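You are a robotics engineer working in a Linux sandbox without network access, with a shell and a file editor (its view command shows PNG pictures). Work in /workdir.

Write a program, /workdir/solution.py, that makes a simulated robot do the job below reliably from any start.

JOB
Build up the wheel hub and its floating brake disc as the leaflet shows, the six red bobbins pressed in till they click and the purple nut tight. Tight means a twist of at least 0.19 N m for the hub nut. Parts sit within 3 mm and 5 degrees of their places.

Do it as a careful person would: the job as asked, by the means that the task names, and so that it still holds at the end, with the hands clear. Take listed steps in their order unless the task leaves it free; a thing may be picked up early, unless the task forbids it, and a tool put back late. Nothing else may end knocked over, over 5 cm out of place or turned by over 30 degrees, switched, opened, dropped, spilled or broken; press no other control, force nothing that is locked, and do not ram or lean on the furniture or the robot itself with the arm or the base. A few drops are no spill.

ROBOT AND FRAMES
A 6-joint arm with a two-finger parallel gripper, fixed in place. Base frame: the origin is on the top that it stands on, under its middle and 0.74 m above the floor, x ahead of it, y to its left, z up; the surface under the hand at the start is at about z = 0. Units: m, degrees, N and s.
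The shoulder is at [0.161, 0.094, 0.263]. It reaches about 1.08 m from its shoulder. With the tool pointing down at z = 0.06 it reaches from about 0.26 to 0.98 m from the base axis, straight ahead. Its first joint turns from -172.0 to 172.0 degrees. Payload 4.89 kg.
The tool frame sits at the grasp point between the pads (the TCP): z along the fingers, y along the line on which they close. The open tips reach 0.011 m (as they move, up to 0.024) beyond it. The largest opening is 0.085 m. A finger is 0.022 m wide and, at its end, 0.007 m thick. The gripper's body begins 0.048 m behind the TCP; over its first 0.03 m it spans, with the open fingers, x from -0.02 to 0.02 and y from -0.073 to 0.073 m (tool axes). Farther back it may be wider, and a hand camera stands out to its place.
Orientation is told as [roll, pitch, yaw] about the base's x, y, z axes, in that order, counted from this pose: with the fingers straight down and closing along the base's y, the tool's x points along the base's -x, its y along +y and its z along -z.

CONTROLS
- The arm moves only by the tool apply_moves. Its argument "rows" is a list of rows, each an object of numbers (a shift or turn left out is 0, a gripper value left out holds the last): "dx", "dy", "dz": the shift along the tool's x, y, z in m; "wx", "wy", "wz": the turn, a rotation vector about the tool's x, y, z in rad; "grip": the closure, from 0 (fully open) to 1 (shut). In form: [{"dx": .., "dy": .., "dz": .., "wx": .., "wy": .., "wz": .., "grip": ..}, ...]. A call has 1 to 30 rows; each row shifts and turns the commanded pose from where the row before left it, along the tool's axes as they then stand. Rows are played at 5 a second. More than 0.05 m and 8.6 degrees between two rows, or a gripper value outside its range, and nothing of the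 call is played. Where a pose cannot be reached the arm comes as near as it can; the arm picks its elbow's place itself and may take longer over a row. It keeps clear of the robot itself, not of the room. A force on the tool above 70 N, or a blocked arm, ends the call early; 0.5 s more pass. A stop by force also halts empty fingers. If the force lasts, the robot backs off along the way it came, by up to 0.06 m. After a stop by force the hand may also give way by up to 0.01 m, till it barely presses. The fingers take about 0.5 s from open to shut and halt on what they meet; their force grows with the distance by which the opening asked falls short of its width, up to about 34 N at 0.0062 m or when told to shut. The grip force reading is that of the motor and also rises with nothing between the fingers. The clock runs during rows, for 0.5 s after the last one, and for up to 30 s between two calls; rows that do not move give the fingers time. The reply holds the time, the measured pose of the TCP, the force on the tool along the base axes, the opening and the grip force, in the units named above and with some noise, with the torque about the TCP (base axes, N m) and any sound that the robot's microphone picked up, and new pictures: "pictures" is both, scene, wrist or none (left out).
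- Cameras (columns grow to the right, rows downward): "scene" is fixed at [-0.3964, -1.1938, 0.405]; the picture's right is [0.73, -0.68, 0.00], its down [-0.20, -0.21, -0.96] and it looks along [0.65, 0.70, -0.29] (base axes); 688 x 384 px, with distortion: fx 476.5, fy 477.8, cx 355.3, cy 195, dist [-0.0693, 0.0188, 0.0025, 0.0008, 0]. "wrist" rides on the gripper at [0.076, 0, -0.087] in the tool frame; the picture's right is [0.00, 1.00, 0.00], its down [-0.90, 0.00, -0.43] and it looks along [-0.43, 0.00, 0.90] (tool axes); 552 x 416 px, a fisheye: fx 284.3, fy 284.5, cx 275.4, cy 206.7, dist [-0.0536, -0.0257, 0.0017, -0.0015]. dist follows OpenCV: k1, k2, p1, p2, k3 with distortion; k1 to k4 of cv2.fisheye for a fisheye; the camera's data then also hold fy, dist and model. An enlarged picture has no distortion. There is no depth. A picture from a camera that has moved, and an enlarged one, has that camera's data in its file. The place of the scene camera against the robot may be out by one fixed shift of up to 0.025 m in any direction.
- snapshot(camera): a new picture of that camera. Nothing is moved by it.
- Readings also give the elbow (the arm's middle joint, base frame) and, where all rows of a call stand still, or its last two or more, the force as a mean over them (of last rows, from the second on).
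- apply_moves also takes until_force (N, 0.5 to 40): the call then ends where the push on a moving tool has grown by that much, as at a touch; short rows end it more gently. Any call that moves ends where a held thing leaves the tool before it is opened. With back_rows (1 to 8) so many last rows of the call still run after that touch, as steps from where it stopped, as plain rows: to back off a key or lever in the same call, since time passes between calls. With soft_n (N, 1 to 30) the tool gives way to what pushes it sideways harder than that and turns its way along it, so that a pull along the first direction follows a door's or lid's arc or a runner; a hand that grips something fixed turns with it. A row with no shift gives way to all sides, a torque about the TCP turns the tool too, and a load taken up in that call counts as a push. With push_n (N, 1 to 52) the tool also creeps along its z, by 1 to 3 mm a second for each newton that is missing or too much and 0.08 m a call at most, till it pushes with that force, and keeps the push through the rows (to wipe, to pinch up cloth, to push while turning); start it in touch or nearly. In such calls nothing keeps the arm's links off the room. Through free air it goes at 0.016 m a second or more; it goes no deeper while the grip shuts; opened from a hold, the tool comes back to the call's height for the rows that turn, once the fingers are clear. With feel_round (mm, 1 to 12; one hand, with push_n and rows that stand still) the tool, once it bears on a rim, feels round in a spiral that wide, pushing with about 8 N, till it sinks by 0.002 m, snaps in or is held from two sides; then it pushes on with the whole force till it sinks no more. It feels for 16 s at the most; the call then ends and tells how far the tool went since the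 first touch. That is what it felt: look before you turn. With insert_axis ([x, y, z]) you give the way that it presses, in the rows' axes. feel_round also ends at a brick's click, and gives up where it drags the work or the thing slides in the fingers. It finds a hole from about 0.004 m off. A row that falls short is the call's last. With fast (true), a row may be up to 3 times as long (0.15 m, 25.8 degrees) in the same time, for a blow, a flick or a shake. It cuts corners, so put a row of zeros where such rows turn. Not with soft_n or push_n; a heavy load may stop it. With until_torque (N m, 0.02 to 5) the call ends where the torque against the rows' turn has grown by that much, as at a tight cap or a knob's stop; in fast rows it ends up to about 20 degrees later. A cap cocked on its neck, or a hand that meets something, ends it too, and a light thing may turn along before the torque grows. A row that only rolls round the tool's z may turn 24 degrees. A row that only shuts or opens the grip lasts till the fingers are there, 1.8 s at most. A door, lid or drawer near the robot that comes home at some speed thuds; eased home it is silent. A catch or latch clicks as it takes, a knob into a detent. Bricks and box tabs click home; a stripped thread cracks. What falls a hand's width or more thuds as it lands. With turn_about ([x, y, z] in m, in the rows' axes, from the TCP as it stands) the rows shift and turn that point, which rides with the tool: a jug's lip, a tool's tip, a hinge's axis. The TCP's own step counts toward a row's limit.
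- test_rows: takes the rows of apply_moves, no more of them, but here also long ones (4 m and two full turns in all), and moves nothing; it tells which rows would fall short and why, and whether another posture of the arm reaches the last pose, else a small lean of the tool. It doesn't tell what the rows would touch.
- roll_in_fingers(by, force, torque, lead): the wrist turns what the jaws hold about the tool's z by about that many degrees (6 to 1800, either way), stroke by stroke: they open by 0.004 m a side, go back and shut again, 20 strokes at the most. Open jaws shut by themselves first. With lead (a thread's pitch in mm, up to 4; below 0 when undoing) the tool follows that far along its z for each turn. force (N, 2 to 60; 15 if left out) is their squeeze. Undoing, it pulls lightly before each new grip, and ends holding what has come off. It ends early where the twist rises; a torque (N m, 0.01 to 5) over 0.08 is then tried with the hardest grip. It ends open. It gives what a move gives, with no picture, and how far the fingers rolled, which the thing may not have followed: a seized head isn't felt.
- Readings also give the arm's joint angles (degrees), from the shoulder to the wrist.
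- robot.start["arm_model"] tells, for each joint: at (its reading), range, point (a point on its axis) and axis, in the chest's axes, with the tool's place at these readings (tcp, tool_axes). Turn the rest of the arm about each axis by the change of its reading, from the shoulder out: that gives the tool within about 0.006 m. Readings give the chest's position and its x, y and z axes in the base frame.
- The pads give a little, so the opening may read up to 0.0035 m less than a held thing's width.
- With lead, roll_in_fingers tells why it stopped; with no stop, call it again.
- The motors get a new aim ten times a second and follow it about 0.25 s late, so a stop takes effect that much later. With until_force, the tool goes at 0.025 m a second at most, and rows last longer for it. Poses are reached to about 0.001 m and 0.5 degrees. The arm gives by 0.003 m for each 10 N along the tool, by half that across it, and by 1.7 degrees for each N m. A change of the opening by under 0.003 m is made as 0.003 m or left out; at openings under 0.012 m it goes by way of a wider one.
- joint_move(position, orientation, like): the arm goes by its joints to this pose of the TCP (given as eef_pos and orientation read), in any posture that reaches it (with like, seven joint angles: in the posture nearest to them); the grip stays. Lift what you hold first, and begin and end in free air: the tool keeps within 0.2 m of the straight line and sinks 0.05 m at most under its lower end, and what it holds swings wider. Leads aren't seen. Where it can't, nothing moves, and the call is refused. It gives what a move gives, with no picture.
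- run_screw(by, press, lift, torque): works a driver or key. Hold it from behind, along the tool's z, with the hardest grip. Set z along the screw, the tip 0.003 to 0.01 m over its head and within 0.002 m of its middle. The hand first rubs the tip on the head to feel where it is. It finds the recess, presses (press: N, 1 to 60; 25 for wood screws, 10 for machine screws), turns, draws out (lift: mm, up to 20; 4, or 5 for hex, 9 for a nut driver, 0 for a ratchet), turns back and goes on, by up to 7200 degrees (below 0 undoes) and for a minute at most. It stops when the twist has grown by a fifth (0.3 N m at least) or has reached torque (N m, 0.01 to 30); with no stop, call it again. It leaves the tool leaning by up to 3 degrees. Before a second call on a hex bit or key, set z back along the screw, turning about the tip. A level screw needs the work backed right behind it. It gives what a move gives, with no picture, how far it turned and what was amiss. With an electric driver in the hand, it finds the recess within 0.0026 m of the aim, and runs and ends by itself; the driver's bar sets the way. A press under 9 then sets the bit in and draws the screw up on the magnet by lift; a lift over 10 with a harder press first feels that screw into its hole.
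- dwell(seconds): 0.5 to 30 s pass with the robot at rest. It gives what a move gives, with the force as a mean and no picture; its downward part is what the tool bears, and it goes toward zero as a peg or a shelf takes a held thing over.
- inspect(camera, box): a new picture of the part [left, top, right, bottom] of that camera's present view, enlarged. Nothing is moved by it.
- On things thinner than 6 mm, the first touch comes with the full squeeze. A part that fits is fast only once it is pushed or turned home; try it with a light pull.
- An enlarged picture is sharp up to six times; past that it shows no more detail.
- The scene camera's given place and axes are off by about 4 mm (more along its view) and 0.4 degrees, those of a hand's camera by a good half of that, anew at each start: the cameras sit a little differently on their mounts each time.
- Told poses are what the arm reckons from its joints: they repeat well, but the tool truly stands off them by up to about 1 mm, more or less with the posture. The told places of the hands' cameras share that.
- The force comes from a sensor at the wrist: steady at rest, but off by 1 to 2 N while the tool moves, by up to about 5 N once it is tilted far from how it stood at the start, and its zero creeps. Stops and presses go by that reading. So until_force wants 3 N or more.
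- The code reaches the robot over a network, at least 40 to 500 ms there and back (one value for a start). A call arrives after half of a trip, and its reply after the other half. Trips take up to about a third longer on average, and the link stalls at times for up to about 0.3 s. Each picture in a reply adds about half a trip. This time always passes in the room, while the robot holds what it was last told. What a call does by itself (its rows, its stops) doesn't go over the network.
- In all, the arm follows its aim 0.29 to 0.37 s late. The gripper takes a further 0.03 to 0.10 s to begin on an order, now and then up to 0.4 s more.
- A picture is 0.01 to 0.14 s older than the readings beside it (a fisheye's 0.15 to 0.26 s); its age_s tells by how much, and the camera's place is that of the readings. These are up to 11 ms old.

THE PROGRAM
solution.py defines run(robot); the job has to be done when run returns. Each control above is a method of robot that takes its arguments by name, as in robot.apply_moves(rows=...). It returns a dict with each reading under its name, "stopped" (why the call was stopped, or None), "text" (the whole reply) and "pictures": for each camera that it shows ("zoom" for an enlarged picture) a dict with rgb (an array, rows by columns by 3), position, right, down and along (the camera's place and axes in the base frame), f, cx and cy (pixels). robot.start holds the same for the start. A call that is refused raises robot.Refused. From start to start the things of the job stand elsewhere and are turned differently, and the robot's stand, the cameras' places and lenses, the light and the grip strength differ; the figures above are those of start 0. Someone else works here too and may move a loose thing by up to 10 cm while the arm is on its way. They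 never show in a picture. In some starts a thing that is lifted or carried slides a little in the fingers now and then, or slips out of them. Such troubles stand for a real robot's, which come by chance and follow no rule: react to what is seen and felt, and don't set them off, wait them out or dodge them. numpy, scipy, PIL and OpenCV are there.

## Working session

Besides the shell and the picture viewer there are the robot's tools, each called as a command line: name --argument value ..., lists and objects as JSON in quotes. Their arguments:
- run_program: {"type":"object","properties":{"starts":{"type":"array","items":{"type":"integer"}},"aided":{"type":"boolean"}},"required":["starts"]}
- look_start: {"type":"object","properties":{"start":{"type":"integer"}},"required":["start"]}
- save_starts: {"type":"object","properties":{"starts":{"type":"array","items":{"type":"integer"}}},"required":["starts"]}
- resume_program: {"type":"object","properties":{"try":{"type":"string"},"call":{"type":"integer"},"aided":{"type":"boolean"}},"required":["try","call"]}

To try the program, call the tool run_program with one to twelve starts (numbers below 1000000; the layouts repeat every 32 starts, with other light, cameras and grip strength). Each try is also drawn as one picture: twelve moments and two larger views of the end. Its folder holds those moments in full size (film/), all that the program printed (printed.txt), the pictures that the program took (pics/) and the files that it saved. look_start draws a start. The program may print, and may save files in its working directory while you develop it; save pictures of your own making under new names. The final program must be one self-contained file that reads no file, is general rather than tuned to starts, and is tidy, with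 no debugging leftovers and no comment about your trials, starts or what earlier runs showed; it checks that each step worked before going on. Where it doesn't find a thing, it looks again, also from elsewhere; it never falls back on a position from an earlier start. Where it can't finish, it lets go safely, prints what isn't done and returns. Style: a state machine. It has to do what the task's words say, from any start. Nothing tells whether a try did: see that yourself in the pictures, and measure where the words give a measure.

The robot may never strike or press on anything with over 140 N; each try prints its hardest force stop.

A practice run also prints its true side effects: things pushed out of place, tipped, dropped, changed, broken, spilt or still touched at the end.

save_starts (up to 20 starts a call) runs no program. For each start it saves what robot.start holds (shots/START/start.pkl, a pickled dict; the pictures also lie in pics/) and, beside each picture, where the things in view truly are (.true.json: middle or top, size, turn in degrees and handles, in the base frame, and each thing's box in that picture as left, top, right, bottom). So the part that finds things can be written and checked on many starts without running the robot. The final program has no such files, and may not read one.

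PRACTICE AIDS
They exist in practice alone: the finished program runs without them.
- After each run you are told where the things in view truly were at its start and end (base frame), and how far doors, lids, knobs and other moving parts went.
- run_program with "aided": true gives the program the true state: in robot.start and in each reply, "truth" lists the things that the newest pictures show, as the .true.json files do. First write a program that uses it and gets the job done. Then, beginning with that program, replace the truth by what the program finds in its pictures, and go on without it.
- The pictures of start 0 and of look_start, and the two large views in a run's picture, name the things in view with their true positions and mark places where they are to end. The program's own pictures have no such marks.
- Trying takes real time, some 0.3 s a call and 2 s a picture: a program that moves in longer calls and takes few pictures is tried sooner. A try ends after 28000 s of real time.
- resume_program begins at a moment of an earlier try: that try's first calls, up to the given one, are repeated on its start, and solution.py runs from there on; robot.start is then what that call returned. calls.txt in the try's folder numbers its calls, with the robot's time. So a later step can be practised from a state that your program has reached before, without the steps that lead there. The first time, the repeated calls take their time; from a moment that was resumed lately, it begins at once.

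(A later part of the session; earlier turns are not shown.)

```bash
cd /workdir; cat my/src/i_assembly.py
```

```text
# ---------------------------------------------------------------------------------------------
# The job, as a state machine
# ---------------------------------------------------------------------------------------------

OVERVIEW = [(-0.2, 0.23), (0.08, 0.26), (0.02, -0.03), (-0.2, -0.06), (-0.18, -0.36), (0.15, -0.35)]   # from the hub
IN_HAND = np.array([3 * MM, 1 * MM, 1.5 * MM, 1.5, 4, 4])   # play of a held part; y is the closing line, z the part's axis
LAST_CHECKS = {CARRIER: (16 * MM,), DISC: (11 * MM, 6 * MM), BOBBIN: (15.5 * MM, 10.5 * MM)}    # heights over the seat
MOST_TRIES = 24             # at one step of the leaflet
MOST_HITCHES = 7
NUT_TORQUE, NUT_PITCH = 0.3, 1.5


def around(point, radius):
    return point + radius * np.vstack([np.eye(3), -np.eye(3)])


class Assembly:
    """Each state is a method that does one step, checks it and gives the next state."""

    def __init__(self, robot):
        self.robot, self.arm = robot, Arm(robot)
        self.bench, self.overviews, self.clues, self.calibrated = None, [], [], False
        self.part, self.fitting, self.errand, self.goal, self.berth = None, False, None, None, None
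        self.tries = self.hitches = 0
        self.trouble = None

    def run(self):
        state = self.seek_hub
        while state:
            try:
                state = state()
            except (Hitch, self.robot.Refused) as hitch:
                print(f"Hitch in {state.__name__}: {hitch}")
                self.hitches += 1
                self.trouble = hitch
                if state == self.withdraw:
                    state = self.report
                else:
                    state = self.recover if self.bench and self.hitches < MOST_HITCHES else self.withdraw

    # States: getting to know the bench

    def seek_hub(self):
        arm, seen = self.arm, spot_carrier(View(self.robot.start["pictures"]["scene"]))
        azimuth = heading(arm.tool.p if seen is None else seen)
        halfway = azimuth + wrap(heading(arm.tool.p) - azimuth) / 2
        arm.travel([Pose(0.46 * bearing_to(halfway) + 0.38 * Z, tool_axes(halfway))])
        for out, yaw in itertools.product((0.42, 0.52), (0, 50, -50, 100, -100)):
            lookout = Pose(out * bearing_to(azimuth) + 0.36 * Z, tool_axes(azimuth + yaw))
            if arm.reaches([lookout]):
                arm.travel([lookout])
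                hub = find_hub([arm.wide_look()], 0.55 * bearing_to(azimuth))
                if hub:
                    self.bench = Bench(hub, {LEAFLET: hub @ Pose(0.14 * X), BOARD: hub @ Pose(-0.15 * X)})
                    return self.survey
        raise Hitch("the hub jig is not to be seen")

    def survey(self):
        """Looks over the whole table, each time from other sides."""
        bench, before = self.bench, self.overviews
        self.overviews = []
        for index, (x, y) in enumerate(OVERVIEW):
            if self.go_to_view(bench.hub((x, y, 0)), 0.08, 0.4, (20, 6, 34), [view.tool for view in before[index:index + 1]]):
                self.overviews.append(self.arm.wide_look())
        if not self.overviews:
            raise Hitch("there is no way to look over the table")
        self.find_furniture()
        return self.take_stock if self.calibrated else self.calibrate

    def calibrate(self):
        """Finds the hub jig exactly, and with it how the camera sits on the hand."""
        bench, views = self.bench, []
        for slants in ((44, 34), (6, 16), (44, 34), (6, 16), (26, 16)):
            if self.go_to_view(bench.hub(0.04 * Z), 0.06, 0.26, slants, [view.tool for view in views]):
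                views.append(self.arm.close_look(bench.hub(HUB.outline[:, :3])))
        hub, share = gauge_hub(views, fit_shape(self.overviews, HUB, bench.hub, ON_A_LEVEL, windows=(6, 4, 2))[0], self.arm.mount)
        if len(views) < 3 or share < 0.45:
            raise Hitch("the hub jig did not show clearly")
        bench.hub, self.calibrated = hub, True
        self.find_furniture()
        return self.take_stock

    def take_stock(self):
        bench, views = self.bench, self.overviews
        known, bench.parts = bench.loose(), bench.fitted()
        clear, doubtful = find_loose_parts(views, bench, Counter(LEAFLET_ORDER[len(bench.parts):]))
        for found in clear:
            same = [part for part in known if part.shape is found.shape and part.examined and level_distance(part.middle, found.middle) < 6 * MM]
            bench.parts.append(same[0] if same and same[0] not in bench.parts else found)
        self.clues = doubtful + [part for part in known if part not in bench.parts]
        for disc in bench.loose(DISC):
            if DISC_REST not in bench.furniture:
                bench.furniture[DISC_REST] = find_disc_rest(views, disc.pose)[0]
        return self.choose

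    # States: one part

    def choose(self):
        """Takes the leaflet's next part, or first one that the disc would cover."""
        bench, shape = self.bench, self.bench.next_shape
        if shape is None:
            return self.withdraw
        if not bench.loose(shape):
            return self.search
        crowding = [part for part in bench.loose() if shape in (CARRIER, DISC) and part.shape not in (CARRIER, DISC) and bench.crowds_hub(part)]
        self.part = min(crowding or bench.loose(shape), key=lambda part: bench.from_hub(part.middle))
        self.fitting = not crowding
        return self.examine

    def search(self):
        """Looks closely at the places where the next part may be, as the look over the table has not shown it."""
        bench, shape = self.bench, self.bench.next_shape
        suspects = [part for part in self.clues if part.shape is shape] + [Part(shape, bench.seats(shape)[0])] * (shape is not BOBBIN)
        for part in suspects:
            if self.measure(part) and all(math.dist(part.middle, other.middle) > 6 * MM for other in bench.parts):
                bench.parts.append(part)
                return self.choose
        raise Hitch(f"no {shape.name} is to be seen")

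    def examine(self):
        self.count_try()
        if not self.measure(self.part):
            raise Hitch(f"the {self.part.shape.name} is not where it was seen")
        if self.fitting and self.bench.is_seated(self.part):
            return {BOBBIN: self.press, NUT: self.tighten}.get(self.part.shape, self.accept)
        return self.approach

    def approach(self):
        """Goes to the best grasp from which the part can be fitted, or else laid out better."""
        arm, bench, part = self.arm, self.bench, self.part
        spots = bench.free_spots(part)
        if part.pose.tilt > 40:
            errands = [Errand(part, spots), Errand(part, spots, righting=False)]
        else:
            errands = [Errand(part)] * self.fitting + [Errand(part, spots)] + [Towing(part)] * (part.shape is DISC)
        room = Room(bench, part)
        for errand in errands:
            for berth in itertools.islice(errand.grasps(room, arm.aim), 6):
                if self.go_to(berth.hover, berth.opening, then=[berth.tool]):
                    self.errand, self.berth = errand, berth
                    return self.pick
        neighbours = sorted((other for other in bench.loose() if other is not part), key=lambda other: math.dist(other.middle, part.middle) - other.shape.radius)
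        for other in neighbours[:3]:
            if any(next(errand.grasps(Room(bench, part, other), arm.aim), None) for errand in errands):
                if not other.examined and other.shape is BOBBIN and self.measure(other):
                    return self.approach
                self.part, self.fitting = other, False
                return self.examine
        raise Hitch(f"there is no way to take the {part.shape.name}")

    def pick(self):
        arm, part, berth, errand = self.arm, self.part, self.berth, self.errand
        room, tip = Room(self.bench, part), tip_reach(part.shape.width) * Z
        view = arm.close_look(around(berth.tool(tip) if part.shape is DISC else part.middle, part.shape.radius + 8 * MM))
        pose, share = refit([view], part.shape, part.pose, ON_A_LEVEL * [1, 1, 0, 0, 0, 0.1], room.solids)
        if share < GOOD_FIT or pose.distance_to(part.pose) > 3 * MM:
            raise Hitch(f"the {part.shape.name} is no longer where it was")
        tool, part.pose = berth.tool.shifted(pose.p - part.pose.p), pose
        arm.align(tool.shifted(berth.back), tip, 1 * MM)
        arm.feel_to(tool, tip, 5)
        if math.dist(arm.tool(tip), tool(tip)) < 2.5 * MM:
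            arm.align(tool, tip, 0.7 * MM)
            arm.set_opening(0)
            load = errand.load(arm.tool)
            path = errand.way_out(room, load) or errand.way_out(room, errand.load(tool))
            if path and abs(arm.opening - part.shape.width + 1 * MM) < 3.5 * MM:
                arm.load = load
                arm.travel(path)
                return self.prop if isinstance(errand, Towing) else self.carry
            arm.set_opening(berth.opening)
        arm.travel([berth.hover])
        part.examined = False
        raise Hitch(f"the fingers did not get hold of the {part.shape.name}")

    def prop(self):
        """Lets the towed disc down on its prop, where the fingers can then reach past its rim."""
        arm = self.arm
        arm.play([arm.load.tipped(arm.aim, -a) for a in np.arange(0.5, TOWING_TILT - 2, 0.5)], until_force=4)
        self.let_go_here(arm.load)
        return self.examine

    def carry(self):
        """Brings the part over its goal and sees how it then sits in the fingers."""
        arm, room = self.arm, Room(self.bench, self.part)
        for _ in range(3):
            for self.goal, self.berth in itertools.islice(self.errand.placings(room, arm.load, arm.aim), 8):
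                if self.go_to(self.berth.hover, then=[self.berth.tool]):
                    break
            else:
                raise Hitch(f"there is no way to put the {self.part.shape.name} down")
            if not self.check_grip():
                return self.lower if self.errand.spots is None else self.park
        raise Hitch(f"the {self.part.shape.name} keeps shifting in the fingers")

    def lower(self):
        """Lowers the part into its place by feel. A bobbin is only let go once it is well inside its hole."""
        arm, part, goal, load = self.arm, self.part, self.goal, self.arm.load
        degrees = 0.5 if part.shape in (CARRIER, DISC) else 2.0

        def over(height):
            return load.tool_for(goal.shifted(height * Z)), load.grip.p

        arm.align(*over(self.berth.back[2]), (0.9 if part.shape in (BOBBIN, DISC) else 0.45) * MM, degrees)
        for index, height in enumerate(LAST_CHECKS.get(part.shape, ())):
            self.slide_down(*over(height))
            if index == 0 and part.shape is not CARRIER:
                goal = self.sight(goal)
            arm.align(*over(height), 0.45 * MM, degrees)
        if self.slide_down(*over(5.5 * MM)):
            self.slide_down(*over(-1.5 * MM), force=5, pace=0.7 * MM, slack=4 * MM)
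        part.pose, part.examined = arm.tool @ load.grip, part.shape is BOBBIN
        if part.shape is not BOBBIN:
            self.let_go()
            return self.examine
        if part.pose.p[2] > goal.p[2] + 3.6 * MM:
            arm.travel([self.berth.hover])
            self.count_try()
            return self.carry
        self.let_go()
        part.pose = goal
        return self.press

    def park(self):
        """Sets the part down on the table, or goes for another spot if something is in the way."""
        if self.touch_down():
            self.let_go()
            return self.choose
        self.arm.travel([self.berth.hover])
        self.errand.spots = [spot for spot in self.errand.spots if level_distance(spot, self.goal.p) > 0.02]
        return self.carry

    def press(self):
        """Presses a bobbin with the shut fingertips, harder and harder until it clicks."""
        arm, part = self.arm, self.part
        seat = min(self.bench.seats(BOBBIN), key=part.pose.distance_to).shifted(-BOBBIN.travel * Z)
        head = np.r_[part.pose.p[:2], seat.p[2] + BOBBIN.height]
        room, here = Room(self.bench, part), posture(arm.aim).yaw
        tools = [Pose(head + tip_reach(0) * Z, tool_axes(yaw)) for yaw in range(0, 360, 15)]
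        tools = [tool for tool in tools if posture(tool).strain < 0.8 and room.for_hand(tool, 0.03) > 4 * MM]
        for tool in sorted(tools, key=lambda tool: abs(posture(tool).yaw - here))[:4]:
            if self.go_to(tool.shifted(0.016 * Z), 0, then=[tool]):
                break
        else:
            raise Hitch("there is no way to press the bobbin")
        above, resting, arm.heard = arm.aim, arm.force[2], ""
        arm.align(above, tip_reach(0) * Z, 0.8 * MM)
        arm.feel(-0.019 * Z, 4, pace=1.5 * MM)
        while "snap" not in arm.heard and arm.force[2] - resting < 48 and arm.aim.p[2] > tool.p[2] - 0.025:
            deeper = arm.aim.shifted(-9 / STIFFNESS * Z)
            arm.play([arm.aim.toward(deeper, 0.5)] + [deeper] * REST_ROWS)
        clicked = "snap" in arm.heard and arm.tool.p[2] < tool.p[2] + 2 * MM
        arm.travel([above])
        if clicked or self.measure(part) and self.bench.is_seated(part) and part.pose.p[2] < seat.p[2] + 0.6 * MM:
            return self.accept
        return self.examine

    def tighten(self):
        """Rolls the nut down in the fingers until it takes the torque, and sees that it has come down."""
        arm, part = self.arm, self.part
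        home = self.bench.stack_top
        frames = [flat_pose([*home[:2], part.pose.p[2] + 4 * MM], yaw) for yaw in range(0, 360, 10)]
        tool = min((grasp_tool(frame, 0, NUT.width) for frame in frames), key=lambda tool: abs(posture(tool).yaw - heading(home) + 15))
        if not self.go_to(tool.shifted(HOVER * Z), NUT.width + 0.014, then=[tool]):
            raise Hitch("there is no way to turn the nut")
        arm.feel_to(tool, 0 * Z, 5)
        arm.align(tool, tip_reach(NUT.width) * Z, 0.6 * MM)
        for _ in range(3):
            stopped = arm.note(self.robot.roll_in_fingers(by=1800, force=15, torque=NUT_TORQUE, lead=NUT_PITCH))
            if stopped or arm.tool.p[2] < tool.p[2] - NUT.travel - 1 * MM:
                break
        arm.aim = arm.tool
        arm.travel([arm.aim.shifted(HOVER * Z)])
        part.pose = part.pose.shifted((arm.tool.p[2] - HOVER - tool.p[2]) * Z)
        if stopped and "torque" in stopped and self.measure(part) and part.pose.p[2] < home[2] + 2 * MM:
            return self.accept
        return self.examine

    def accept(self):
        self.part.fitted = True
        self.tries = self.hitches = 0
        return self.choose

    # States: trouble, and the end

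    def recover(self):
        self.back_off()
        return self.survey

    def withdraw(self):
        """Leaves the hand empty, open and well clear of the work."""
        if self.bench:
            self.back_off()
            self.go_to_view(self.bench.hub(-0.08 * X), 0.05, 0.42, (25, 10))
        return self.report

    def report(self):
        left = LEAFLET_ORDER[len(self.bench.fitted()) if self.bench else 0:]
        if left:
            print(f"Not finished: {self.trouble}. Not fitted: {', '.join(shape.name for shape in left)}.")
        else:
            print("The hub is built up: all six bobbins have clicked and the nut is tight.")

    # Steps that several states share

    def count_try(self):
        self.tries += 1
        if self.tries > MOST_TRIES:
            self.hitches = MOST_HITCHES
            raise Hitch(f"the {self.part.shape.name} would not go in place")

    def go_to(self, tool, opening=None, then=()):
        """Travels to a tool pose from which the poses in then are in reach. Gives whether it found a way."""
        arm = self.arm
        narrowest = arm.opening if arm.load else min(arm.opening, opening)
        room = Room(self.bench, arm.load and arm.load.part)
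        for path in itertools.islice(room.routes(arm.aim, tool, narrowest, arm.load), 3):
            if arm.reaches(path[1:] + list(then)):
                if not arm.load:
                    arm.set_opening(narrowest)
                arm.travel(path[1:])
                if not arm.load:
                    arm.set_opening(opening)
                return True
        return False

    def go_to_view(self, target, radius, distance, slants, taken=(), subject=None):
        options = Room(self.bench, subject).viewpoints(self.arm.aim, target, radius, distance, slants, taken)
        return any(self.go_to(tool, WIDE_OPEN) for tool in itertools.islice(options, 6))

    def find_furniture(self):
        bench = self.bench
        for shape, expected in list(bench.furniture.items()):
            pose, share = find_furniture(self.overviews, shape, flat_pose([*expected.p[:2], bench.level], expected.yaw), STAND)
            if share > GOOD_FIT:
                bench.furniture[shape] = pose

    def measure(self, part):
        """Finds a part's pose from two sides, and from more if those do not show it clearly. Gives whether it did."""
        bench, shape, views = self.bench, part.shape, []
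        distance = 0.17 + max(0, shape.radius - 0.04) * 1.7
        slants = (42, 52, 30) if shape is BOBBIN else (28, 42, 14)
        heights = bench.heights_at(part)
        places = [part.middle] + [np.r_[part.middle[:2], z] for z in heights if bench.on_spindle(part)]
        extent = np.vstack([around(place, shape.radius + 14 * MM) for place in places])
        part.examined = False
        for _ in range(3):
            if self.go_to_view(part.middle, shape.radius, distance, slants, [view.tool for view in views], part):
                views.append(self.arm.close_look(extent))
            if len(views) >= 2:
                pose, share = recognise(views, shape, part.pose, heights, bench.solids(part))
                if share > GOOD_FIT:
                    part.pose, part.examined = flat_pose(pose.p, pose.yaw) if pose.tilt < 1.2 else pose, True
                    break
        return part.examined

    def check_grip(self, also=()):
        """Looks how the part sits in the fingers. Gives whether it has shifted much, and keeps the views."""
        arm, shape = self.arm, self.part.shape
        expected = arm.tool @ arm.load.grip
        centre = arm.tool(8 * MM * Z) if shape is DISC else expected(shape.height / 2 * Z)
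        self.grip_views = [arm.close_look(np.vstack([around(centre, shape.radius + 8 * MM), *also]))]
        if shape is DISC:
            self.grip_views.append(arm.wide_look())
        across = unit(np.cross(arm.tool.R[:, 1], expected.axis))
        axes = np.array([across, np.cross(expected.axis, across), expected.axis]).T
        play = IN_HAND * [1, 1, 1, 1, 1, shape.period > 0]
        pose, share = refit(self.grip_views, shape, expected, play, self.bench.solids(self.part), axes)
        if share < GOOD_FIT:
            raise Hitch(f"the {shape.name} does not sit well in the fingers")
        arm.load.grip = arm.tool.inverse() @ pose
        return pose.distance_to(expected) > 3 * MM or angle_between(pose.axis, expected.axis) > 3

    def sight(self, goal):
        """Corrects a goal from one look at both the held part and what it is to go into."""
        bench, arm = self.bench, self.arm
        if self.part.shape is BOBBIN:
            (mate,), shape, depth_play = bench.fitted(DISC), HOLE, 0
            expected = flat_pose([*goal.p[:2], mate.pose.p[2] + 4 * MM])
        else:
            (mate,), shape, depth_play = bench.fitted(CARRIER), CARRIER, 1 * MM
            expected = mate.pose
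        self.check_grip(also=[around(expected.p, 8 * MM)] if shape is HOLE else [])
        solids = bench.solids(self.part, mate) + placed(self.part.shape.solids, arm.tool @ arm.load.grip)
        play = np.array([10 * MM, 10 * MM, depth_play, 0, 0, 0])
        pose, share = fit_shape(self.grip_views, shape, expected, play, solids, windows=(2.2, 1.5, 0.9, 0.6))
        return goal.shifted((pose.p - expected.p) * [1, 1, 0]) if share > GOOD_FIT else goal

    def slide_down(self, target, point, force=7, pace=4 * MM, slack=0.5 * MM):
        """Lowers the held part. Where it catches, it gives way and rubs round for the way in. Gives whether it got there."""
        arm, resting = self.arm, self.arm.force
        for radius in (1 * MM, 1.4 * MM, 2 * MM, None):
            drop = min(0, (target(point) - arm.tool(point))[2])
            if not arm.feel(drop * Z, force, pace) or (arm.tool(point) - target(point))[2] < slack:
                return True
            if radius:
                yielding = np.clip((arm.force - resting) * [1, 1, 0] / (2 * STIFFNESS), -MM, MM)
                centre = arm.aim.shifted(yielding - 1 * MM * Z)
                arm.play([centre.shifted(radius * bearing_to(a)) for a in range(0, 390, 30)] + [centre] * REST_ROWS)
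        return False

    def let_go(self):
        arm = self.arm
        arm.set_opening(self.berth.opening)
        arm.load = None
        arm.travel([arm.aim.shifted(self.berth.back + (self.berth.tool.p[2] - arm.aim.p[2]) * Z)])

    def let_go_here(self, load):
        load.part.pose, load.part.examined = self.arm.tool @ load.grip, False
        self.berth = Berth(self.arm.aim, load.part.shape.width + 8 * MM, HOVER * Z, 0)
        self.let_go()

    def touch_down(self):
        """Lowers the held part onto its spot on the table. Gives whether it got there."""
        arm, load = self.arm, self.arm.load
        target = load.tool_for(self.goal)
        arm.align(target.shifted(self.berth.back), load.grip.p, 2 * MM)
        if not arm.feel_to(target.shifted(4 * MM * Z), load.grip.p, 5, pace=3 * MM):
            arm.feel_to(target.shifted(-1.5 * MM * Z), load.grip.p, 4, pace=0.7 * MM)
        load.part.pose, load.part.examined = arm.tool @ load.grip, False
        return load.part.pose.p[2] < self.goal.p[2] + 4 * MM

    def back_off(self):
        """Frees the hand of what it holds, and takes it up by the freest of a few straight ways."""
        arm = self.arm
        if arm.load:
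            self.set_down()
        if arm.tool.p[2] < self.bench.level + 0.2:
            room, outward = Room(self.bench, self.part), unit((arm.tool.p - BASE_AXIS) * [1, 1, 0])
            ways = 0.07 * unit(np.array([Z, Z - arm.tool.axis, -arm.tool.axis, outward + 0.3 * Z]))
            arm.feel(max(ways, key=lambda way: sum(min(room.for_hand(arm.aim.shifted(share * way), arm.opening), 4 * MM)
                                                   for share in (0.1, 0.3, 0.6, 1))), 15, pace=5 * MM)

    def set_down(self):
        """Puts the held part on a free spot or, failing that, on what lies beneath it. The disc is not carried on."""
        arm, load, part = self.arm, self.arm.load, self.arm.load.part
        if part.shape is not DISC:
            room, spots = Room(self.bench, part), self.bench.free_spots(part)
            arm.feel(max(0, self.bench.lift_over(arm.tool @ load.grip)) * Z, 15)
            for errand in (Errand(part, spots), Errand(part, spots, righting=False)):
                for self.goal, self.berth in itertools.islice(errand.placings(room, load, arm.aim), 6):
                    if self.go_to(self.berth.hover, then=[self.berth.tool]):
                        self.touch_down()
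                        return self.let_go()
        arm.load = None
        while arm.aim.p[2] > self.bench.level and not arm.feel(-0.03 * Z, 11 if part.shape is DISC else 4, pace=2 * MM):
            continue
        self.let_go_here(load)


def run(robot):
    Assembly(robot).run()
```

```bash
cd /workdir; cat my/src/g_plan.py
```

```text
# ---------------------------------------------------------------------------------------------
# What stands where, and planning round it
# ---------------------------------------------------------------------------------------------

LEAFLET_ORDER = [CARRIER, DISC] + [BOBBIN] * 6 + [TOOTHED_RING, BEARING, SPACER, BEARING, NUT]
HOVER = 0.04                # the hand takes its last look this far short of a grasp
LEAST_ROOM = 1.2 * MM       # between the hand and anything that it is not to touch
TRAVEL_ROOM = 14 * MM
TRAVEL_HEIGHT = 0.035       # of the lowest point that moves across the table
DISC_SAG = 3.7              # of the disc when it is held by its rim
TOWING_TILT = 14


@dataclass(eq=False)
class Part:
    shape: Shape
    pose: Pose
    examined: bool = False
    fitted: bool = False

    @property
    def solids(self):
        any_way_round = self.shape is BOBBIN and not self.examined
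        return placed([tube(0, 14, (0, 30))] if any_way_round else self.shape.solids, self.pose)

    @property
    def middle(self):
        return self.pose(Z * self.shape.height / 2)


@dataclass
class Bench:
    """What is known to stand on the table."""
    hub: Pose
    furniture: dict = field(default_factory=dict)
    parts: list = field(default_factory=list)
    edge: np.ndarray = None

    @property
    def level(self):
        return self.hub.p[2]

    @property
    def stack_top(self):
        """The place on the spindle up to which it is filled."""
        return self.hub.p + Z * (36 * MM + sum(part.shape.height for part in self.fitted() if part.shape not in (DISC, BOBBIN)))

    @property
    def next_shape(self):
        return (LEAFLET_ORDER + [None])[len(self.fitted())]

    def solids(self, *without):
        solids = STAND + placed(HUB.solids + STUDS.solids + [WALL], self.hub)
        for shape, pose in self.furniture.items():
            solids += placed(shape.solids, pose)
        return solids + [solid for part in self.parts if part not in without for solid in part.solids]

    def loose(self, shape=None):
        return [part for part in self.parts if not part.fitted and shape in (None, part.shape)]

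    def fitted(self, shape=None):
        return [part for part in self.parts if part.fitted and shape in (None, part.shape)]

    def from_hub(self, point):
        return level_distance(point, self.hub.p)

    def from_edge(self, point):
        return cv2.pointPolygonTest(self.edge, (float(point[0]), float(point[1])), True)

    def crowds_hub(self, part):
        """Whether a part lies where the fitted disc would keep the hand from it."""
        return self.from_hub(part.middle) < DISC.radius + max(part.shape.radius, 0.024) + 0.012

    def seats(self, shape):
        """The poses in which the next part of this kind can come to rest in its place."""
        if shape is CARRIER:
            return [self.hub.shifted(36 * MM * Z).spun(a) for a in (30, 150, 270)]
        if shape is DISC:
            return [flat_pose(self.hub.p + 41 * MM * Z, self.fitted(CARRIER)[0].pose.yaw + a) for a in range(0, 360, 60)]
        if shape is BOBBIN:
            disc = self.fitted(DISC)[0].pose
            holes = [disc(HOLE_CIRCLE * bearing_to(a)) - 6 * MM * Z for a in range(0, 360, 60)]
            places = [hole for hole in holes if all(level_distance(hole, b.pose.p) > 0.02 for b in self.fitted(BOBBIN))]
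        else:
            places = [self.stack_top]
        return [flat_pose(place + shape.travel * Z, a) for place in places for a in range(0, 360, 15)]

    def is_seated(self, part):
        """Whether a part sits in its place; a bobbin may still want its press, the nut its turns."""
        sunk = part.shape.travel + 2 * MM
        proud, tilt = {BOBBIN: (2.5 * MM, 10), NUT: (2.5 * MM, 6)}.get(part.shape, (1.5 * MM, 3.5))
        yaw = {CARRIER: 2.5, DISC: 0.7}.get(part.shape, 360)
        return part.pose.tilt < tilt and any(
            level_distance(part.pose.p, seat.p) < 2 * MM and -sunk < part.pose.p[2] - seat.p[2] < proud
            and abs(wrap(part.pose.yaw - seat.yaw)) < yaw for seat in self.seats(part.shape))

    def on_spindle(self, part):
        return part.shape not in (DISC, BOBBIN) and self.from_hub(part.pose.p) < 0.015

    def heights_at(self, part):
        """The lowest and the highest that a part can lie, going by where it is."""
        if self.on_spindle(part):
            return self.stack_top[2], self.level + SPINDLE_TOP
        return self.level, self.level + (0.08 if self.from_hub(part.pose.p) < DISC.radius else 0.045)

    def free_spots(self, part, count=5):
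        """Places on the table, nearest first, with room for a part and for the fingers round it."""
        steps = np.arange(-0.6, 0.6, 0.02)
        spots = np.array([self.hub((x, y, 0)) for x in steps for y in steps])
        room = np.min([distance_to_any(self.solids(part), spots + z * Z, 0.2) for z in (0.01, 0.06)], axis=0)
        radius = max(part.shape.radius, 0.02)
        cost = np.linalg.norm(spots - part.middle, axis=1) + 8 * np.maximum(0, radius + 0.06 - room)
        good = (room > radius + 0.025) & (np.linalg.norm(spots - self.hub.p, axis=1) > radius + 0.15)
        chosen, whole = [part.middle], Room(self, part)
        for spot in spots[good][np.argsort(cost[good])]:
            above = [Pose(spot + z * Z, tool_axes(heading(spot))) for z in (0.03, 0.15)]
            if (self.from_edge(spot) > radius + 0.07 and all(math.dist(spot, other) > 0.05 for other in chosen)
                    and all(posture(tool).strain < 0.25 and whole.for_hand(tool, WIDE_OPEN) > 0.01 for tool in above[::-1])):
                chosen.append(spot)
                if len(chosen) > count:
                    break
        return chosen[1:]

    def lift_over(self, pose):
        """How far a part has to rise from a pose to be free to travel."""
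        round_spindle = self.from_hub(pose.p) < 0.045 and pose.p[2] > self.level + 0.03
        return self.level + SPINDLE_TOP + 10 * MM - pose.p[2] if round_spindle else HOVER - 10 * MM


@dataclass
class Load:
    """A part in the hand; grip is its pose in the tool's frame, width its size between the fingers."""
    part: Part
    grip: Pose
    width: float

    def tool_for(self, pose):
        return pose @ self.grip.inverse()

    def tipped(self, tool, degrees):
        """The tool pose that tips a part up about the point of its rim that is farthest from the fingers."""
        pose = tool @ self.grip
        inward = pose.R @ unit(self.grip.inverse().p * [-1, -1, 0])
        hinge = pose.p + self.part.shape.radius * inward
        return Pose(hinge, turn(np.cross(pose.axis, inward), degrees)) @ tool.shifted(-hinge)


@dataclass
class Berth:
    """A tool pose with room for the fingers to open, and the way in or out."""
    tool: Pose
    opening: float
    back: np.ndarray
    cost: float

    @property
    def hover(self):
        return self.tool.shifted(self.back)


class Room:
    """The free space on a bench, with some of its parts left out."""

    def __init__(self, bench, *without):
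        self.bench, self.level, self.solids = bench, bench.level, bench.solids(*without)

    def for_hand(self, tool, opening, most_strain=1.0):
        """The least gap round the hand and the arm; negative if they cannot be there."""
        stance = posture(tool)
        tips, rest, extra = hand_skin(round(opening / MM))
        tips, rest, balls = tool(tips), tool(rest), stance.balls
        if stance.strain >= most_strain or tips[:, 2].min() < self.level + 0.6 * MM:
            return -1.0
        near_hand = self.solids + [stance.shoulder]
        gaps = [np.minimum(distance_to_any(solids, points, enough), points[:, 2] - self.level) - size
                for solids, points, size, enough in ((near_hand, rest, extra, 0.025), (self.solids, balls[:, :3], balls[:, 3], 0.09))]
        return min(distance_to_any(near_hand, tips, 0.02).min(), *(gap.min() for gap in gaps))

    def for_load(self, tool, load):
        return distance_to_any(self.solids, (tool @ load.grip)(load.part.shape.skin), 0.02).min() if load else 1.0

    def berth(self, tool, width, backs):
        """The best way for the fingers to come to something of this width or to leave it, or None."""
        shut, best = self.for_hand(tool, width), None
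        if shut < LEAST_ROOM:
            return None
        for (rank, back), gap in itertools.product(enumerate(backs), (7 * MM, 4.5 * MM, 2.5 * MM)):
            room = shut
            for share in np.linspace(0, 1, 2 + int(np.linalg.norm(back) / 0.015)):
                if room >= LEAST_ROOM:
                    room = min(room, self.for_hand(tool.shifted(share * back), width + 2 * gap))
            cost = 3 * max(0, 7 - min(room, gap) / MM) + max(0, 7 - gap / MM) + 2 * rank
            if room >= LEAST_ROOM and (best is None or cost < best.cost):
                best = Berth(tool, width + 2 * gap, back, cost)
            if best and best.opening > width + 2 * min(gap, room) - MM:
                break
        return best

    def lets_through(self, path, load):
        """Whether a held part can go along a path without coming much nearer to anything than it is."""
        least = min(2.5 * MM, distance_to_any(self.solids, load.part.pose(load.part.shape.skin)).min() - 0.7 * MM)
        poses = traced(path, 5 * MM, 5)[::-1]
        return (self.for_load(path[-1], load) > 3 * MM and all(self.for_load(tool, load) >= least for tool in poses)
                and all(self.for_hand(tool, load.width) >= LEAST_ROOM / 2 for tool in poses[::2]))

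    def routes(self, start, end, opening, load=None):
        """Clear paths from one tool pose to another, the lowest and shortest first."""
        def gap(tool):
            return min(self.for_hand(tool, opening, most_strain), self.for_load(tool, load))

        def clear(tool):
            """Room is to grow with the distance from either end."""
            return gap(tool) >= min(TRAVEL_ROOM, *(room - 1 * MM + 0.15 * tool.distance_to(at) for at, room in ends))

        def raised(tool, height):
            points = [tool(hand_skin(round(opening / MM))[0])] + ([(tool @ load.grip)(load.part.shape.skin)] if load else [])
            return tool.shifted(max(0, self.level + height - np.vstack(points)[:, 2].min()) * Z)

        most_strain = max(1.0, posture(start).strain + 0.1)
        ends = [(start, max(gap(start), -2 * MM)), (end, max(gap(end), 0))]
        outward = unit(((start.p + end.p) / 2 - BASE_AXIS) * [1, 1, 0])
        detours = [0 * Z] + [far * (turn(Z, a) @ outward) for far in (0.1, 0.2) for a in (0, 90, 180, 270)]
        # An option has a height, a detour and a manner: both ends rise to the height, or only the far or the near one.
        options = itertools.product([0, 0.02, 0.04, 0.065, 0.095, 0.14, 0.2, 0.28], detours, (0.5, 0, 1))
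        for rise, detour, manner in sorted(options, key=lambda o: o[0] + np.linalg.norm(o[1]) + 0.06 * (o[2] != 0.5)):
            a, b = raised(start, TRAVEL_HEIGHT + rise * (manner > 0)), raised(end, TRAVEL_HEIGHT + rise * (manner < 1))
            via = raised(Pose((a.p + b.p) / 2 + detour, glide(a, b, [manner])[0].R), TRAVEL_HEIGHT + rise)
            path = ([start] + [a] * (a.distance_to(start) > MM) + [via] * bool(detour.any() or manner != 0.5)
                    + [b] * (b.distance_to(end) > MM) + [end])
            if all(posture(tool).strain < most_strain for tool in path[1:]):
                if all(map(clear, traced(path, 0.06, 35)[1:])) and all(map(clear, traced(path, 12 * MM, 7)[1:])):
                    yield path

    def viewpoints(self, here, target, radius, distance, slants, taken=()):
        """Tool poses, best first, that show a place from a side unlike those of the poses already taken."""
        marks = target + 4 * MM * Z + circle(radius / MM, 0, count=8)[:, :3]
        here_yaw, options = posture(here).yaw, []
        for yaw, (rank, slant), farther in itertools.product(range(0, 360, 15), enumerate(slants), (0, 0.05, 0.11)):
            axes = tool_axes(yaw, CAMERA_SLANT - slant)
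            eye = target + (distance + farther) * (turn(Z, yaw) @ turn(Y, -slant) @ Z)
            tool = Pose(eye - axes @ CAMERA_PLACE, axes)
            stance = posture(tool)
            if stance.strain < 0.9:
                alike = sum(max(0, 75 - abs(wrap(yaw - other.yaw))) for other in taken)
                cost = 2 * alike + 15 * rank + 400 * farther + 40 * stance.strain + 0.12 * abs(stance.yaw - here_yaw)
                options.append((cost, eye, tool))

        def judged(cost, eye, tool):
            if self.for_hand(tool, WIDE_OPEN) < TRAVEL_ROOM or self.for_hand(tool, 0) < 5 * MM or tool.p[2] < self.level + 0.06:
                return None
            return cost + 150 * (1 - in_sight(eye, marks, self.solids).mean()), tool

        return best_first(options, judged, 60)


def best_first(options, judged, patience):
    """Goes through (cost, ...) options lazily, weighing a few at a time.

    judged gives an option's full cost and what to yield for it, or nothing to rule it out.
    """
    waiting, order = [], itertools.count()
    for option in sorted(options, key=lambda option: option[0]):
        while waiting and (waiting[0][0] <= option[0] or len(waiting) >= patience):
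            yield heapq.heappop(waiting)[2]
        verdict = judged(*option)
        if verdict:
            heapq.heappush(waiting, (verdict[0], next(order), verdict[1]))
    while waiting:
        yield heapq.heappop(waiting)[2]


def lean_of(tool):
    return angle_between(tool.axis, -Z)


def rim_frames(disc, level):
    """Grip frames on the disc's rim, between its tabs."""
    return [(disc.spun(a) @ Pose((0, 87 * MM, level))).spun(flip) for a in range(0, 360, 60) for flip in (0, 180)]


def grip_frames(part):
    """Frames on a part, each with its cost: the fingertips reach down to the origin and close along the y axis."""
    pose, shape = part.pose, part.shape
    if shape is DISC:
        return [(cost, frame) for level, cost in ((shape.tip_level, 0), (-6 * MM, 12)) for frame in rim_frames(pose, level)]
    if pose.tilt < 40:
        return [(0, (pose @ Pose(shape.tip_level * Z)).spun(a)) for a in range(0, 360, 15)]
    if shape is not BOBBIN:
        return []
    if pose.tilt > 140:
        return [(0, Pose(pose(18.3 * MM * Z), swing(Z, -pose.axis)).spun(a)) for a in range(0, 360, 15)]
    return [(0, flat_pose(pose(BOBBIN_HEAD) - depth * MM * Z, heading(pose.axis) + flip)) for depth in (6.8, 4.5) for flip in (0, 180)]


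def grasp_tool(frame, lean, width, cornered=0.27):
    """The tool pose for a grip frame. A leaning hand takes the part near the low corner of its pads."""
    along_pad = np.clip(cornered * lean, -8, 8) * MM
    axes = tool_axes(0, lean)
    raised = (PAD_HALF_WIDTH - abs(along_pad)) * abs(np.sin(np.radians(lean)))
    return frame @ Pose(raised * Z - axes @ [-along_pad, 0, tip_reach(width)], axes)


def resting_poses(load, tool, spots, righting):
    """Poses in which to set a part down. To right a bobbin that is on its head, it is toppled first."""
    pose = tool @ load.grip
    toppling = righting and pose.tilt > 140
    axes = (turn(tool.R[:, 1], 72) if toppling else swing(pose.axis, Z) if righting else np.eye(3)) @ pose.R
    tips = load.grip.inverse()(hand_skin(round(load.width / MM))[0])
    lift = max(3.5 * MM * toppling - (load.part.shape.skin @ axes[2]).min(), 1 * MM - (tips @ axes[2]).min())
    return [Pose(spot + lift * Z, turn(Z, a) @ axes) for spot in spots for a in range(0, 360, 20)]


def placings(room, load, here, goals, most_lean, patience):
    """The goals, best first, at which the hand has room to let go, each with its berth."""
    def judged(cost, goal, tool):
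        backs = [room.bench.lift_over(goal) * Z]
        berth = room.berth(tool, load.width, backs)
        return berth and (cost + berth.cost, (goal, berth))

    options, here_yaw = [], posture(here).yaw
    for goal in goals:
        tool = load.tool_for(goal)
        stance = posture(tool) if lean_of(tool) <= most_lean else None
        if stance and stance.strain < 0.9:
            cost = 20 * stance.strain + 0.03 * abs(stance.yaw - here_yaw) + 30 * here.distance_to(tool)
            options.append((cost, goal, tool))
    return best_first(options, judged, patience)


@dataclass
class Errand:
    """A part that is to be fitted, or else set down at one of some spots."""
    part: Part
    spots: list = None
    righting: bool = True

    def load(self, tool):
        """How the part will sit in the hand once it is lifted."""
        part, pose = self.part, self.part.pose
        if part.shape is DISC:
            pinch = tool(8 * MM * Z)
            pose = Pose(pinch, turn(unit(np.cross(Z, pose.p - pinch)), DISC_SAG)) @ pose.shifted(-pinch)
        return Load(part, tool.inverse() @ pose, part.shape.width)

    def way_out(self, room, load):
        """The tool poses that lift the part clear, sliding it first if something overhangs it, or None."""
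        pose = self.part.pose
        lift, eased = room.bench.lift_over(pose) * Z, load.tool_for(pose.shifted(4.5 * MM * Z))
        for slide in [0 * Z] + [far * MM * bearing_to(a) for far in (15, 30, 50, 80) for a in range(0, 360, 30)]:
            path = [eased, eased.shifted(slide), eased.shifted(slide + lift)]
            if room.lets_through(path, load):
                return path if slide.any() else path[::2]
        return None

    def placings(self, room, load, tool, patience=30):
        if self.spots is not None:
            return placings(room, load, tool, resting_poses(load, tool, self.spots, self.righting), 66, patience)
        most_lean = 42 if self.part.shape is DISC else 13
        return placings(room, load, tool, room.bench.seats(self.part.shape), most_lean, patience)

    def grasps(self, room, here):
        """The berths, best first, from which the part can be lifted and brought to a goal."""
        part, here_yaw = self.part, posture(here).yaw
        turning = self.righting and part.pose.tilt > 40
        if turning:
            leans = [(lean, cornered) for lean in (-8, -15, -28, -35, -45, 45) for cornered in (0.1, 0.17)]
        else:
            leans = [(lean, 0.27) for lean in range(-40, 61, 10)]
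        options = []
        for (cost, frame), (lean, cornered) in itertools.product(grip_frames(part), leans):
            tool = grasp_tool(frame, lean, part.shape.width, cornered)
            stance = posture(tool)
            if stance.strain < 0.9:
                cost += abs(lean) * (0.2 if turning else 1) + 20 * stance.strain + 0.02 * abs(stance.yaw - here_yaw)
                options.append((cost, tool))

        def judged(cost, tool):
            load = self.load(tool)
            berth = room.berth(tool, part.shape.width, [-HOVER * tool.axis, HOVER * Z][:1 + (lean_of(tool) > 5)])
            placing = berth and next(self.placings(room, load, tool, 1), None)
            path = placing and self.way_out(room, load)
            return path and (cost + berth.cost + 200 * level_distance(path[0].p, path[-1].p), berth)

        return best_first(options, judged, 12)


@dataclass
class Towing:
    """A disc that lies too flat for a firm grasp. Held by the very fingertips, it is tipped up and drawn onto a prop."""
    part: Part

    def load(self, tool):
        return Load(self.part, tool.inverse() @ self.part.pose, DISC.width)

    def way_out(self, room, load):
        """The tool poses that bring the raised side over the disc rest or the bobbin board, or None."""
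        props = [solid for shape, pose in room.bench.furniture.items() if shape is not LEAFLET for solid in placed(shape.solids, pose)]
        tool = load.tool_for(self.part.pose)
        outward = unit((tool.p - self.part.pose.p) * [1, 1, 0])
        rim = (load.tipped(tool, 3) @ load.grip)(DISC.skin)
        rim, raised = rim[(rim - self.part.pose.p) @ outward > 0.05], load.tipped(tool, TOWING_TILT)
        for far, a in itertools.product(np.arange(0.03, 0.34, 0.02), (0, -20, 20, -40, 40)):
            slide = far * turn(Z, a) @ outward
            if distance_to_any(props, rim + slide).min() < -6 * MM and room.lets_through([raised, raised.shifted(slide)], load):
                return [raised, raised.shifted(slide)]
        return None

    def grasps(self, room, here):
        """The berths, best first, from which the disc can be drawn onto a prop."""
        def judged(cost, tool):
            berth = room.berth(tool, DISC.width, [HOVER * Z])
            path = berth and self.way_out(room, self.load(tool))
            return path and (cost + berth.cost + 200 * path[0].distance_to(path[1]), berth)

        disc, here_yaw = self.part.pose, posture(here).yaw
        tools = [grasp_tool(frame, 0, DISC.width) for frame in rim_frames(disc, 1.1 * MM + max(0, room.level - disc.p[2]))]
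        return best_first([(20 * posture(tool).strain + 0.02 * abs(posture(tool).yaw - here_yaw), tool) for tool in tools], judged, 12)
```

```bash
cd /workdir; cat my/src/h_arm.py my/src/c_robot.py
```

```text
# ---------------------------------------------------------------------------------------------
# Guarded motion
# ---------------------------------------------------------------------------------------------

ROWS_PER_CALL = 30
REST_ROWS = 3
STIFFNESS = 2700            # N/m, of the arm along its tool


class Hitch(Exception):
    """A step did not go as it should, so what is known has to be checked again."""


def rows_through(start, poses):
    rows = []
    for before, after in zip([start] + poses, poses):
        step = np.r_[(after.p - before.p) @ before.R, before.rotation_to(after)]
        rows.append(dict(zip(("dx", "dy", "dz", "wx", "wy", "wz"), step.round(7).tolist())))
    return rows


class Arm:
    """The robot with what it last told. tool is the measured pose, aim the commanded one."""

    def __init__(self, robot):
        self.robot, self.mount, self.load, self.heard = robot, np.zeros(6), None, ""
        self.note(robot.start)
        self.aim = self.tool
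        self.first_view = self.view(robot.start["pictures"]["wrist"])

    def note(self, reply):
        """Takes in a reply. Gives why its call was stopped, or None."""
        axes = Rotation.from_euler("xyz", reply["orientation"], degrees=True).as_matrix() @ FINGERS_DOWN
        self.tool, self.opening = Pose(reply["eef_pos"], axes), reply["opening"]
        self.force = np.array(reply.get("mean force", reply["contact_force"]))
        self.heard += "".join(line for line in reply["text"].splitlines() if line.startswith("heard"))
        return reply["stopped"]

    def view(self, picture):
        return View(picture, self.tool, max(self.opening, 0), self.mount)

    def wide_look(self):
        return self.view(self.robot.snapshot(camera="wrist")["pictures"]["wrist"])

    def close_look(self, points):
        """An enlarged picture that takes in these points."""
        uv = self.first_view.project((self.first_view.tool @ self.tool.inverse())(points))
        half = np.clip(np.ptp(uv, axis=0).max() / 2 + 4, 46, 135)
        centre = np.clip((uv.min(0) + uv.max(0)) / 2, half + 1, np.array(self.first_view.rgb.shape[1::-1]) - half - 1)
        corners = np.r_[centre - half, centre + half].round().astype(int).tolist()
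        return self.view(self.robot.inspect(camera="wrist", box=corners)["pictures"]["zoom"])

    def play(self, poses, rows_per_call=ROWS_PER_CALL, **options):
        """Goes through poses, one to a row. Gives why it was stopped early, or None."""
        for first in range(0, len(poses), rows_per_call):
            batch, opening = poses[first:first + rows_per_call], self.opening
            stopped = self.note(self.robot.apply_moves(rows=rows_through(self.aim, batch), **options))
            self.aim = batch[-1]
            if stopped:
                on_line = "row's line" in stopped and self.aim.angle_to(self.tool) < 2
                self.aim = Pose(self.tool.p, self.aim.R) if on_line else self.tool
            if self.load and ("left the tool" in (stopped or "") or abs(self.opening - opening) > 1.6 * MM):
                self.note_slip()
            if stopped:
                return stopped
        return None

    def note_slip(self):
        """Lets the fingers settle, to tell whether they still hold anything."""
        load, part = self.load, self.load.part
        self.note(self.robot.dwell(seconds=1))
        load.width = self.opening
        if self.opening > 2 * MM:
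            raise Hitch(f"the {part.shape.name} has turned in the fingers")
        self.load, part.pose, part.examined = None, flat_pose(self.tool(load.grip.p) * [1, 1, 0]), False
        raise Hitch(f"the {part.shape.name} slipped out of the fingers")

    def set_opening(self, opening):
        if abs(opening - self.opening) > 2 * MM or self.load:
            self.note(self.robot.apply_moves(rows=[{"grip": closure(opening)}]))

    def reaches(self, path):
        rows = rows_through(self.aim, traced([self.aim] + path, 1, 50)[1:])
        return len(rows) <= ROWS_PER_CALL and "fall short" not in self.robot.test_rows(rows=rows)["text"]

    def travel(self, path):
        """Goes through free air, easing in and out of each leg of a path. The heavy disc goes by feel, in short hops."""
        heavy = self.load and self.load.part.shape is DISC
        shift, degrees = (0.014, 3.5) if heavy else (0.022, 5) if self.load else (0.03, 5.5)
        batches = [[]]
        for start, end in zip([self.aim] + path, path):
            count = steps_between(start, end, shift, degrees) + 1
            t = np.arange(1, count + 1) / count
            leg = glide(start, end, t * t * (3 - 2 * t)) + [end] * (REST_ROWS if end is path[-1] else 1)
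            if len(batches[-1]) + len(leg) > ROWS_PER_CALL:
                batches.append([])
            batches[-1] += leg
        for batch in filter(None, batches):
            stopped = self.play(batch, 6, until_force=11) if heavy else self.play(batch)
            if stopped or self.tool.distance_to(self.aim) > 12 * MM or self.tool.angle_to(self.aim) > 4:
                self.aim = self.tool
                raise Hitch(f"the arm did not get through ({stopped or 'it fell short'})")
        if self.tool.distance_to(self.aim) > 2 * MM:
            self.aim = self.tool
            self.play([self.aim.toward(path[-1], 0.5)] + [path[-1]] * REST_ROWS)

    def align(self, target, point, within=0.45 * MM, degrees=2.0):
        """Takes up the arm's play, so that a point of the tool comes where a target pose has it."""
        for attempt in range(5):
            turning = attempt < 2 and self.tool.angle_to(target) > degrees
            miss = target(point) - self.tool(point)
            if not turning and np.linalg.norm(miss * [1, 1, 0.4]) < within:
                return
            axes = target.R @ self.tool.R.T @ self.aim.R if turning else self.aim.R
            aim = Pose(self.aim(point) + 0.8 * miss - axes @ point, axes)
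            self.play(traced([self.aim, aim], 8 * MM, 3)[1:] + [aim] * (REST_ROWS - 1))

    def feel(self, step, force, pace=4 * MM):
        """Moves straight, unless it meets this force. Gives whether it did."""
        count = min(math.ceil(np.linalg.norm(step) / pace) + 1, ROWS_PER_CALL - REST_ROWS)
        poses = [self.aim.shifted(step * k / count) for k in range(1, count + 1)]
        return self.play(poses + poses[-1:] * (REST_ROWS - 1), until_force=force) is not None

    def feel_to(self, target, point, force, pace=4 * MM):
        return self.feel(target(point) - self.tool(point), force, pace)


# ---------------------------------------------------------------------------------------------
# The robot's own body
# ---------------------------------------------------------------------------------------------

BASE_AXIS = np.array([0.060, 0.0, 0.263])
UPPER_ARM, FOREARM, WRIST_LINK, TOOL_LENGTH = 0.425, 0.392, 0.100, 0.242
UPPER_ARM_OFFSET, WRIST_OFFSET = 0.138, 0.134
POST = np.array([-0.082, -0.173, 0.0])
STAND = [box((-130, 152), (-217, 130), (55, 97)), tube(0, 105, (0, 60)), tube(0, 85, (90, 350), BASE_AXIS / MM),
         tube(0, 42, (90, 1200), POST / MM)]
SHOULDER = tube(0, 75, (0, 232))
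CAMERA_PLACE, CAMERA_SLANT = np.array([0.076, 0.0, -0.087]), 25.5
WIDE_OPEN = 0.085
PAD_HALF_WIDTH = 11 * MM


def closure(opening):
    """The gripper value that gives this opening."""
    return float(np.interp(opening / MM, [0, 8.3, 17, 25, 30, 42, 54, 64, 72, 85], [1, .9, .8, .7, .65, .5, .36, .25, .15, 0]))


def tip_reach(opening):
    """How far the fingertips reach beyond the TCP at this opening."""
    return np.interp(opening / MM, [0, 25, 44, 54, 65, 75, 85], [24, 23.8, 22, 20.3, 18, 15, 11]) * MM


@lru_cache(None)
def hand_solids(opening_mm):
    """The fingertips and the rest of the hand, in the tool's frame."""
    w, t = opening_mm / 2, tip_reach(opening_mm * MM) / MM
    tip = [box((-11, 11), (w, w + 7), (t - 37.5, t)), box((-7.5, 7.5), (w + 7, w + 13.5), (t - 40, t - 6.5))]
    links = [box((-19.5, 19.5), (w + 5, w + 16), (t - 56, t - 38)), box((-14, 14), (w + 16, w + 32), (t - 56, t - 38)),
             box((-19.5, 19.5), (min(w + 5, 30), w / 2 + 48), (-66, t - 56)), box((-14, 14), (30, 70), (-92, -66))]
    other_side = flat_pose(0 * Z, 180)
    body = [box((-20, 20), (-36, 36), (-80, -48)), tube(0, 38, (-200, -80)), box((-53, -31), (-17, 17), (-118, -82)),
            box((60, 96), (-17, 17), (-116, -80)), box((30, 70), (-15, 15), (-135, -105))]
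    return tip + placed(tip, other_side), links + placed(links, other_side) + body


@lru_cache(None)
def hand_skin(opening_mm):
    """Points on the fingertips, points on the rest of the hand, and the extra room that those get."""
    tips, rest = hand_solids(opening_mm)
    fine, coarse = np.vstack([s.skin(5.5 * MM) for s in tips]), np.vstack([s.skin(16 * MM) for s in rest])
    return fine, coarse, np.where(coarse[:, 2] > -0.07, 1 * MM, 5 * MM)


@dataclass
class Posture:
    """What a tool pose asks of the arm."""
    strain: float           # 0 where the arm is at ease, 1 and more where it cannot go
    yaw: float              # the tool's yaw, counted on through the last joint's range
    balls: np.ndarray       # the forearm and the wrist, as rows of x, y, z and radius
    shoulder: Solid         # its housing, which the hand could touch


def posture(tool):
    """Closed-form inverse kinematics with the elbow up."""
    wrist = tool.p - TOOL_LENGTH * tool.axis
    out = level_distance(wrist, BASE_AXIS)
    if out < WRIST_OFFSET + 0.02:
        return Posture(9, 0, np.array([[*wrist, 0.062]]), SHOULDER)
    swivel = heading(wrist - BASE_AXIS) - np.degrees(np.arcsin(WRIST_OFFSET / out))
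    ahead, side = bearing_to(swivel), bearing_to(swivel + 90)
    back = unit(np.cross(side, tool.axis))
    knuckle = wrist + WRIST_LINK * back - WRIST_OFFSET * side
    x, z = (knuckle - BASE_AXIS) @ ahead, knuckle[2] - BASE_AXIS[2]
    cosine = (x * x + z * z - UPPER_ARM ** 2 - FOREARM ** 2) / (2 * UPPER_ARM * FOREARM)
    bend = np.arccos(np.clip(cosine, -1, 1))
    shoulder = np.arctan2(x, z) - np.arctan2(FOREARM * np.sin(bend), UPPER_ARM + FOREARM * np.cos(bend))
    pitch = wrap(np.degrees(shoulder + bend + np.arctan2(-back[2], -back @ ahead)) - 100) + 100
    roll = np.degrees(np.arctan2(-back @ tool.R[:, 1], back @ tool.R[:, 0]))
    elbow = BASE_AXIS + UPPER_ARM * (np.sin(shoulder) * ahead + np.cos(shoulder) * Z)
    forearm, upper_arm = np.linspace(elbow, knuckle, 9), np.linspace(elbow, BASE_AXIS, 6) + UPPER_ARM_OFFSET * side
    from_post = min(np.hypot(*(link - POST)[:, :2].T).min() - least for link, least in
                    ((forearm, 0.085), (np.linspace(elbow, upper_arm[0], 5), 0.102), (upper_arm, 0.117)))
    strain = max(0, (cosine - 0.8) / 0.17, (np.degrees(bend) - 142) / 15.5, (abs(roll) - 145) / 25, (abs(swivel) - 145) / 20,
                 (abs(pitch - 103) - 140) / 20, (abs(angle_between(side, tool.axis) - 90) - 45) / 25,
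                 1 - from_post / 0.035)
    balls = np.vstack([np.c_[forearm[3:], np.full(6, 0.05)], np.c_[np.linspace(knuckle, wrist + WRIST_LINK * back, 3), np.full(3, 0.062)],
                       [[*wrist, 0.062], [*(wrist + 0.05 * tool.axis), 0.05]]])
    housing = SHOULDER.at(Pose(BASE_AXIS, np.array([Z, ahead, side]).T))
    return Posture(strain, swivel - roll + wrap(tool.yaw - swivel + roll), balls, housing)


def glide(start, end, shares):
    """Poses on the way between two tool poses, turning the way that the last joint allows."""
    spin = posture(end).yaw - posture(start).yaw
    unspun = Pose(end.p, turn(Z, -spin) @ end.R)
    poses = [start.toward(unspun, share) for share in shares]
    return [Pose(pose.p, turn(Z, spin * share) @ pose.R) for pose, share in zip(poses, shares)]


def steps_between(start, end, shift, degrees):
    """How many steps of at most this shift and turn lead from one tool pose to another."""
    angle = abs(posture(end).yaw - posture(start).yaw) + angle_between(start.axis, end.axis)
    return max(1, math.ceil(max(start.distance_to(end) / shift, angle / degrees)))


def traced(path, shift, degrees):
    """The poses along a path of tool poses, in steps of at most this shift and turn."""
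    poses = [path[0]]
    for start, end in zip(path, path[1:]):
        poses += glide(start, end, np.linspace(0, 1, 1 + steps_between(start, end, shift, degrees))[1:])
    return poses
```

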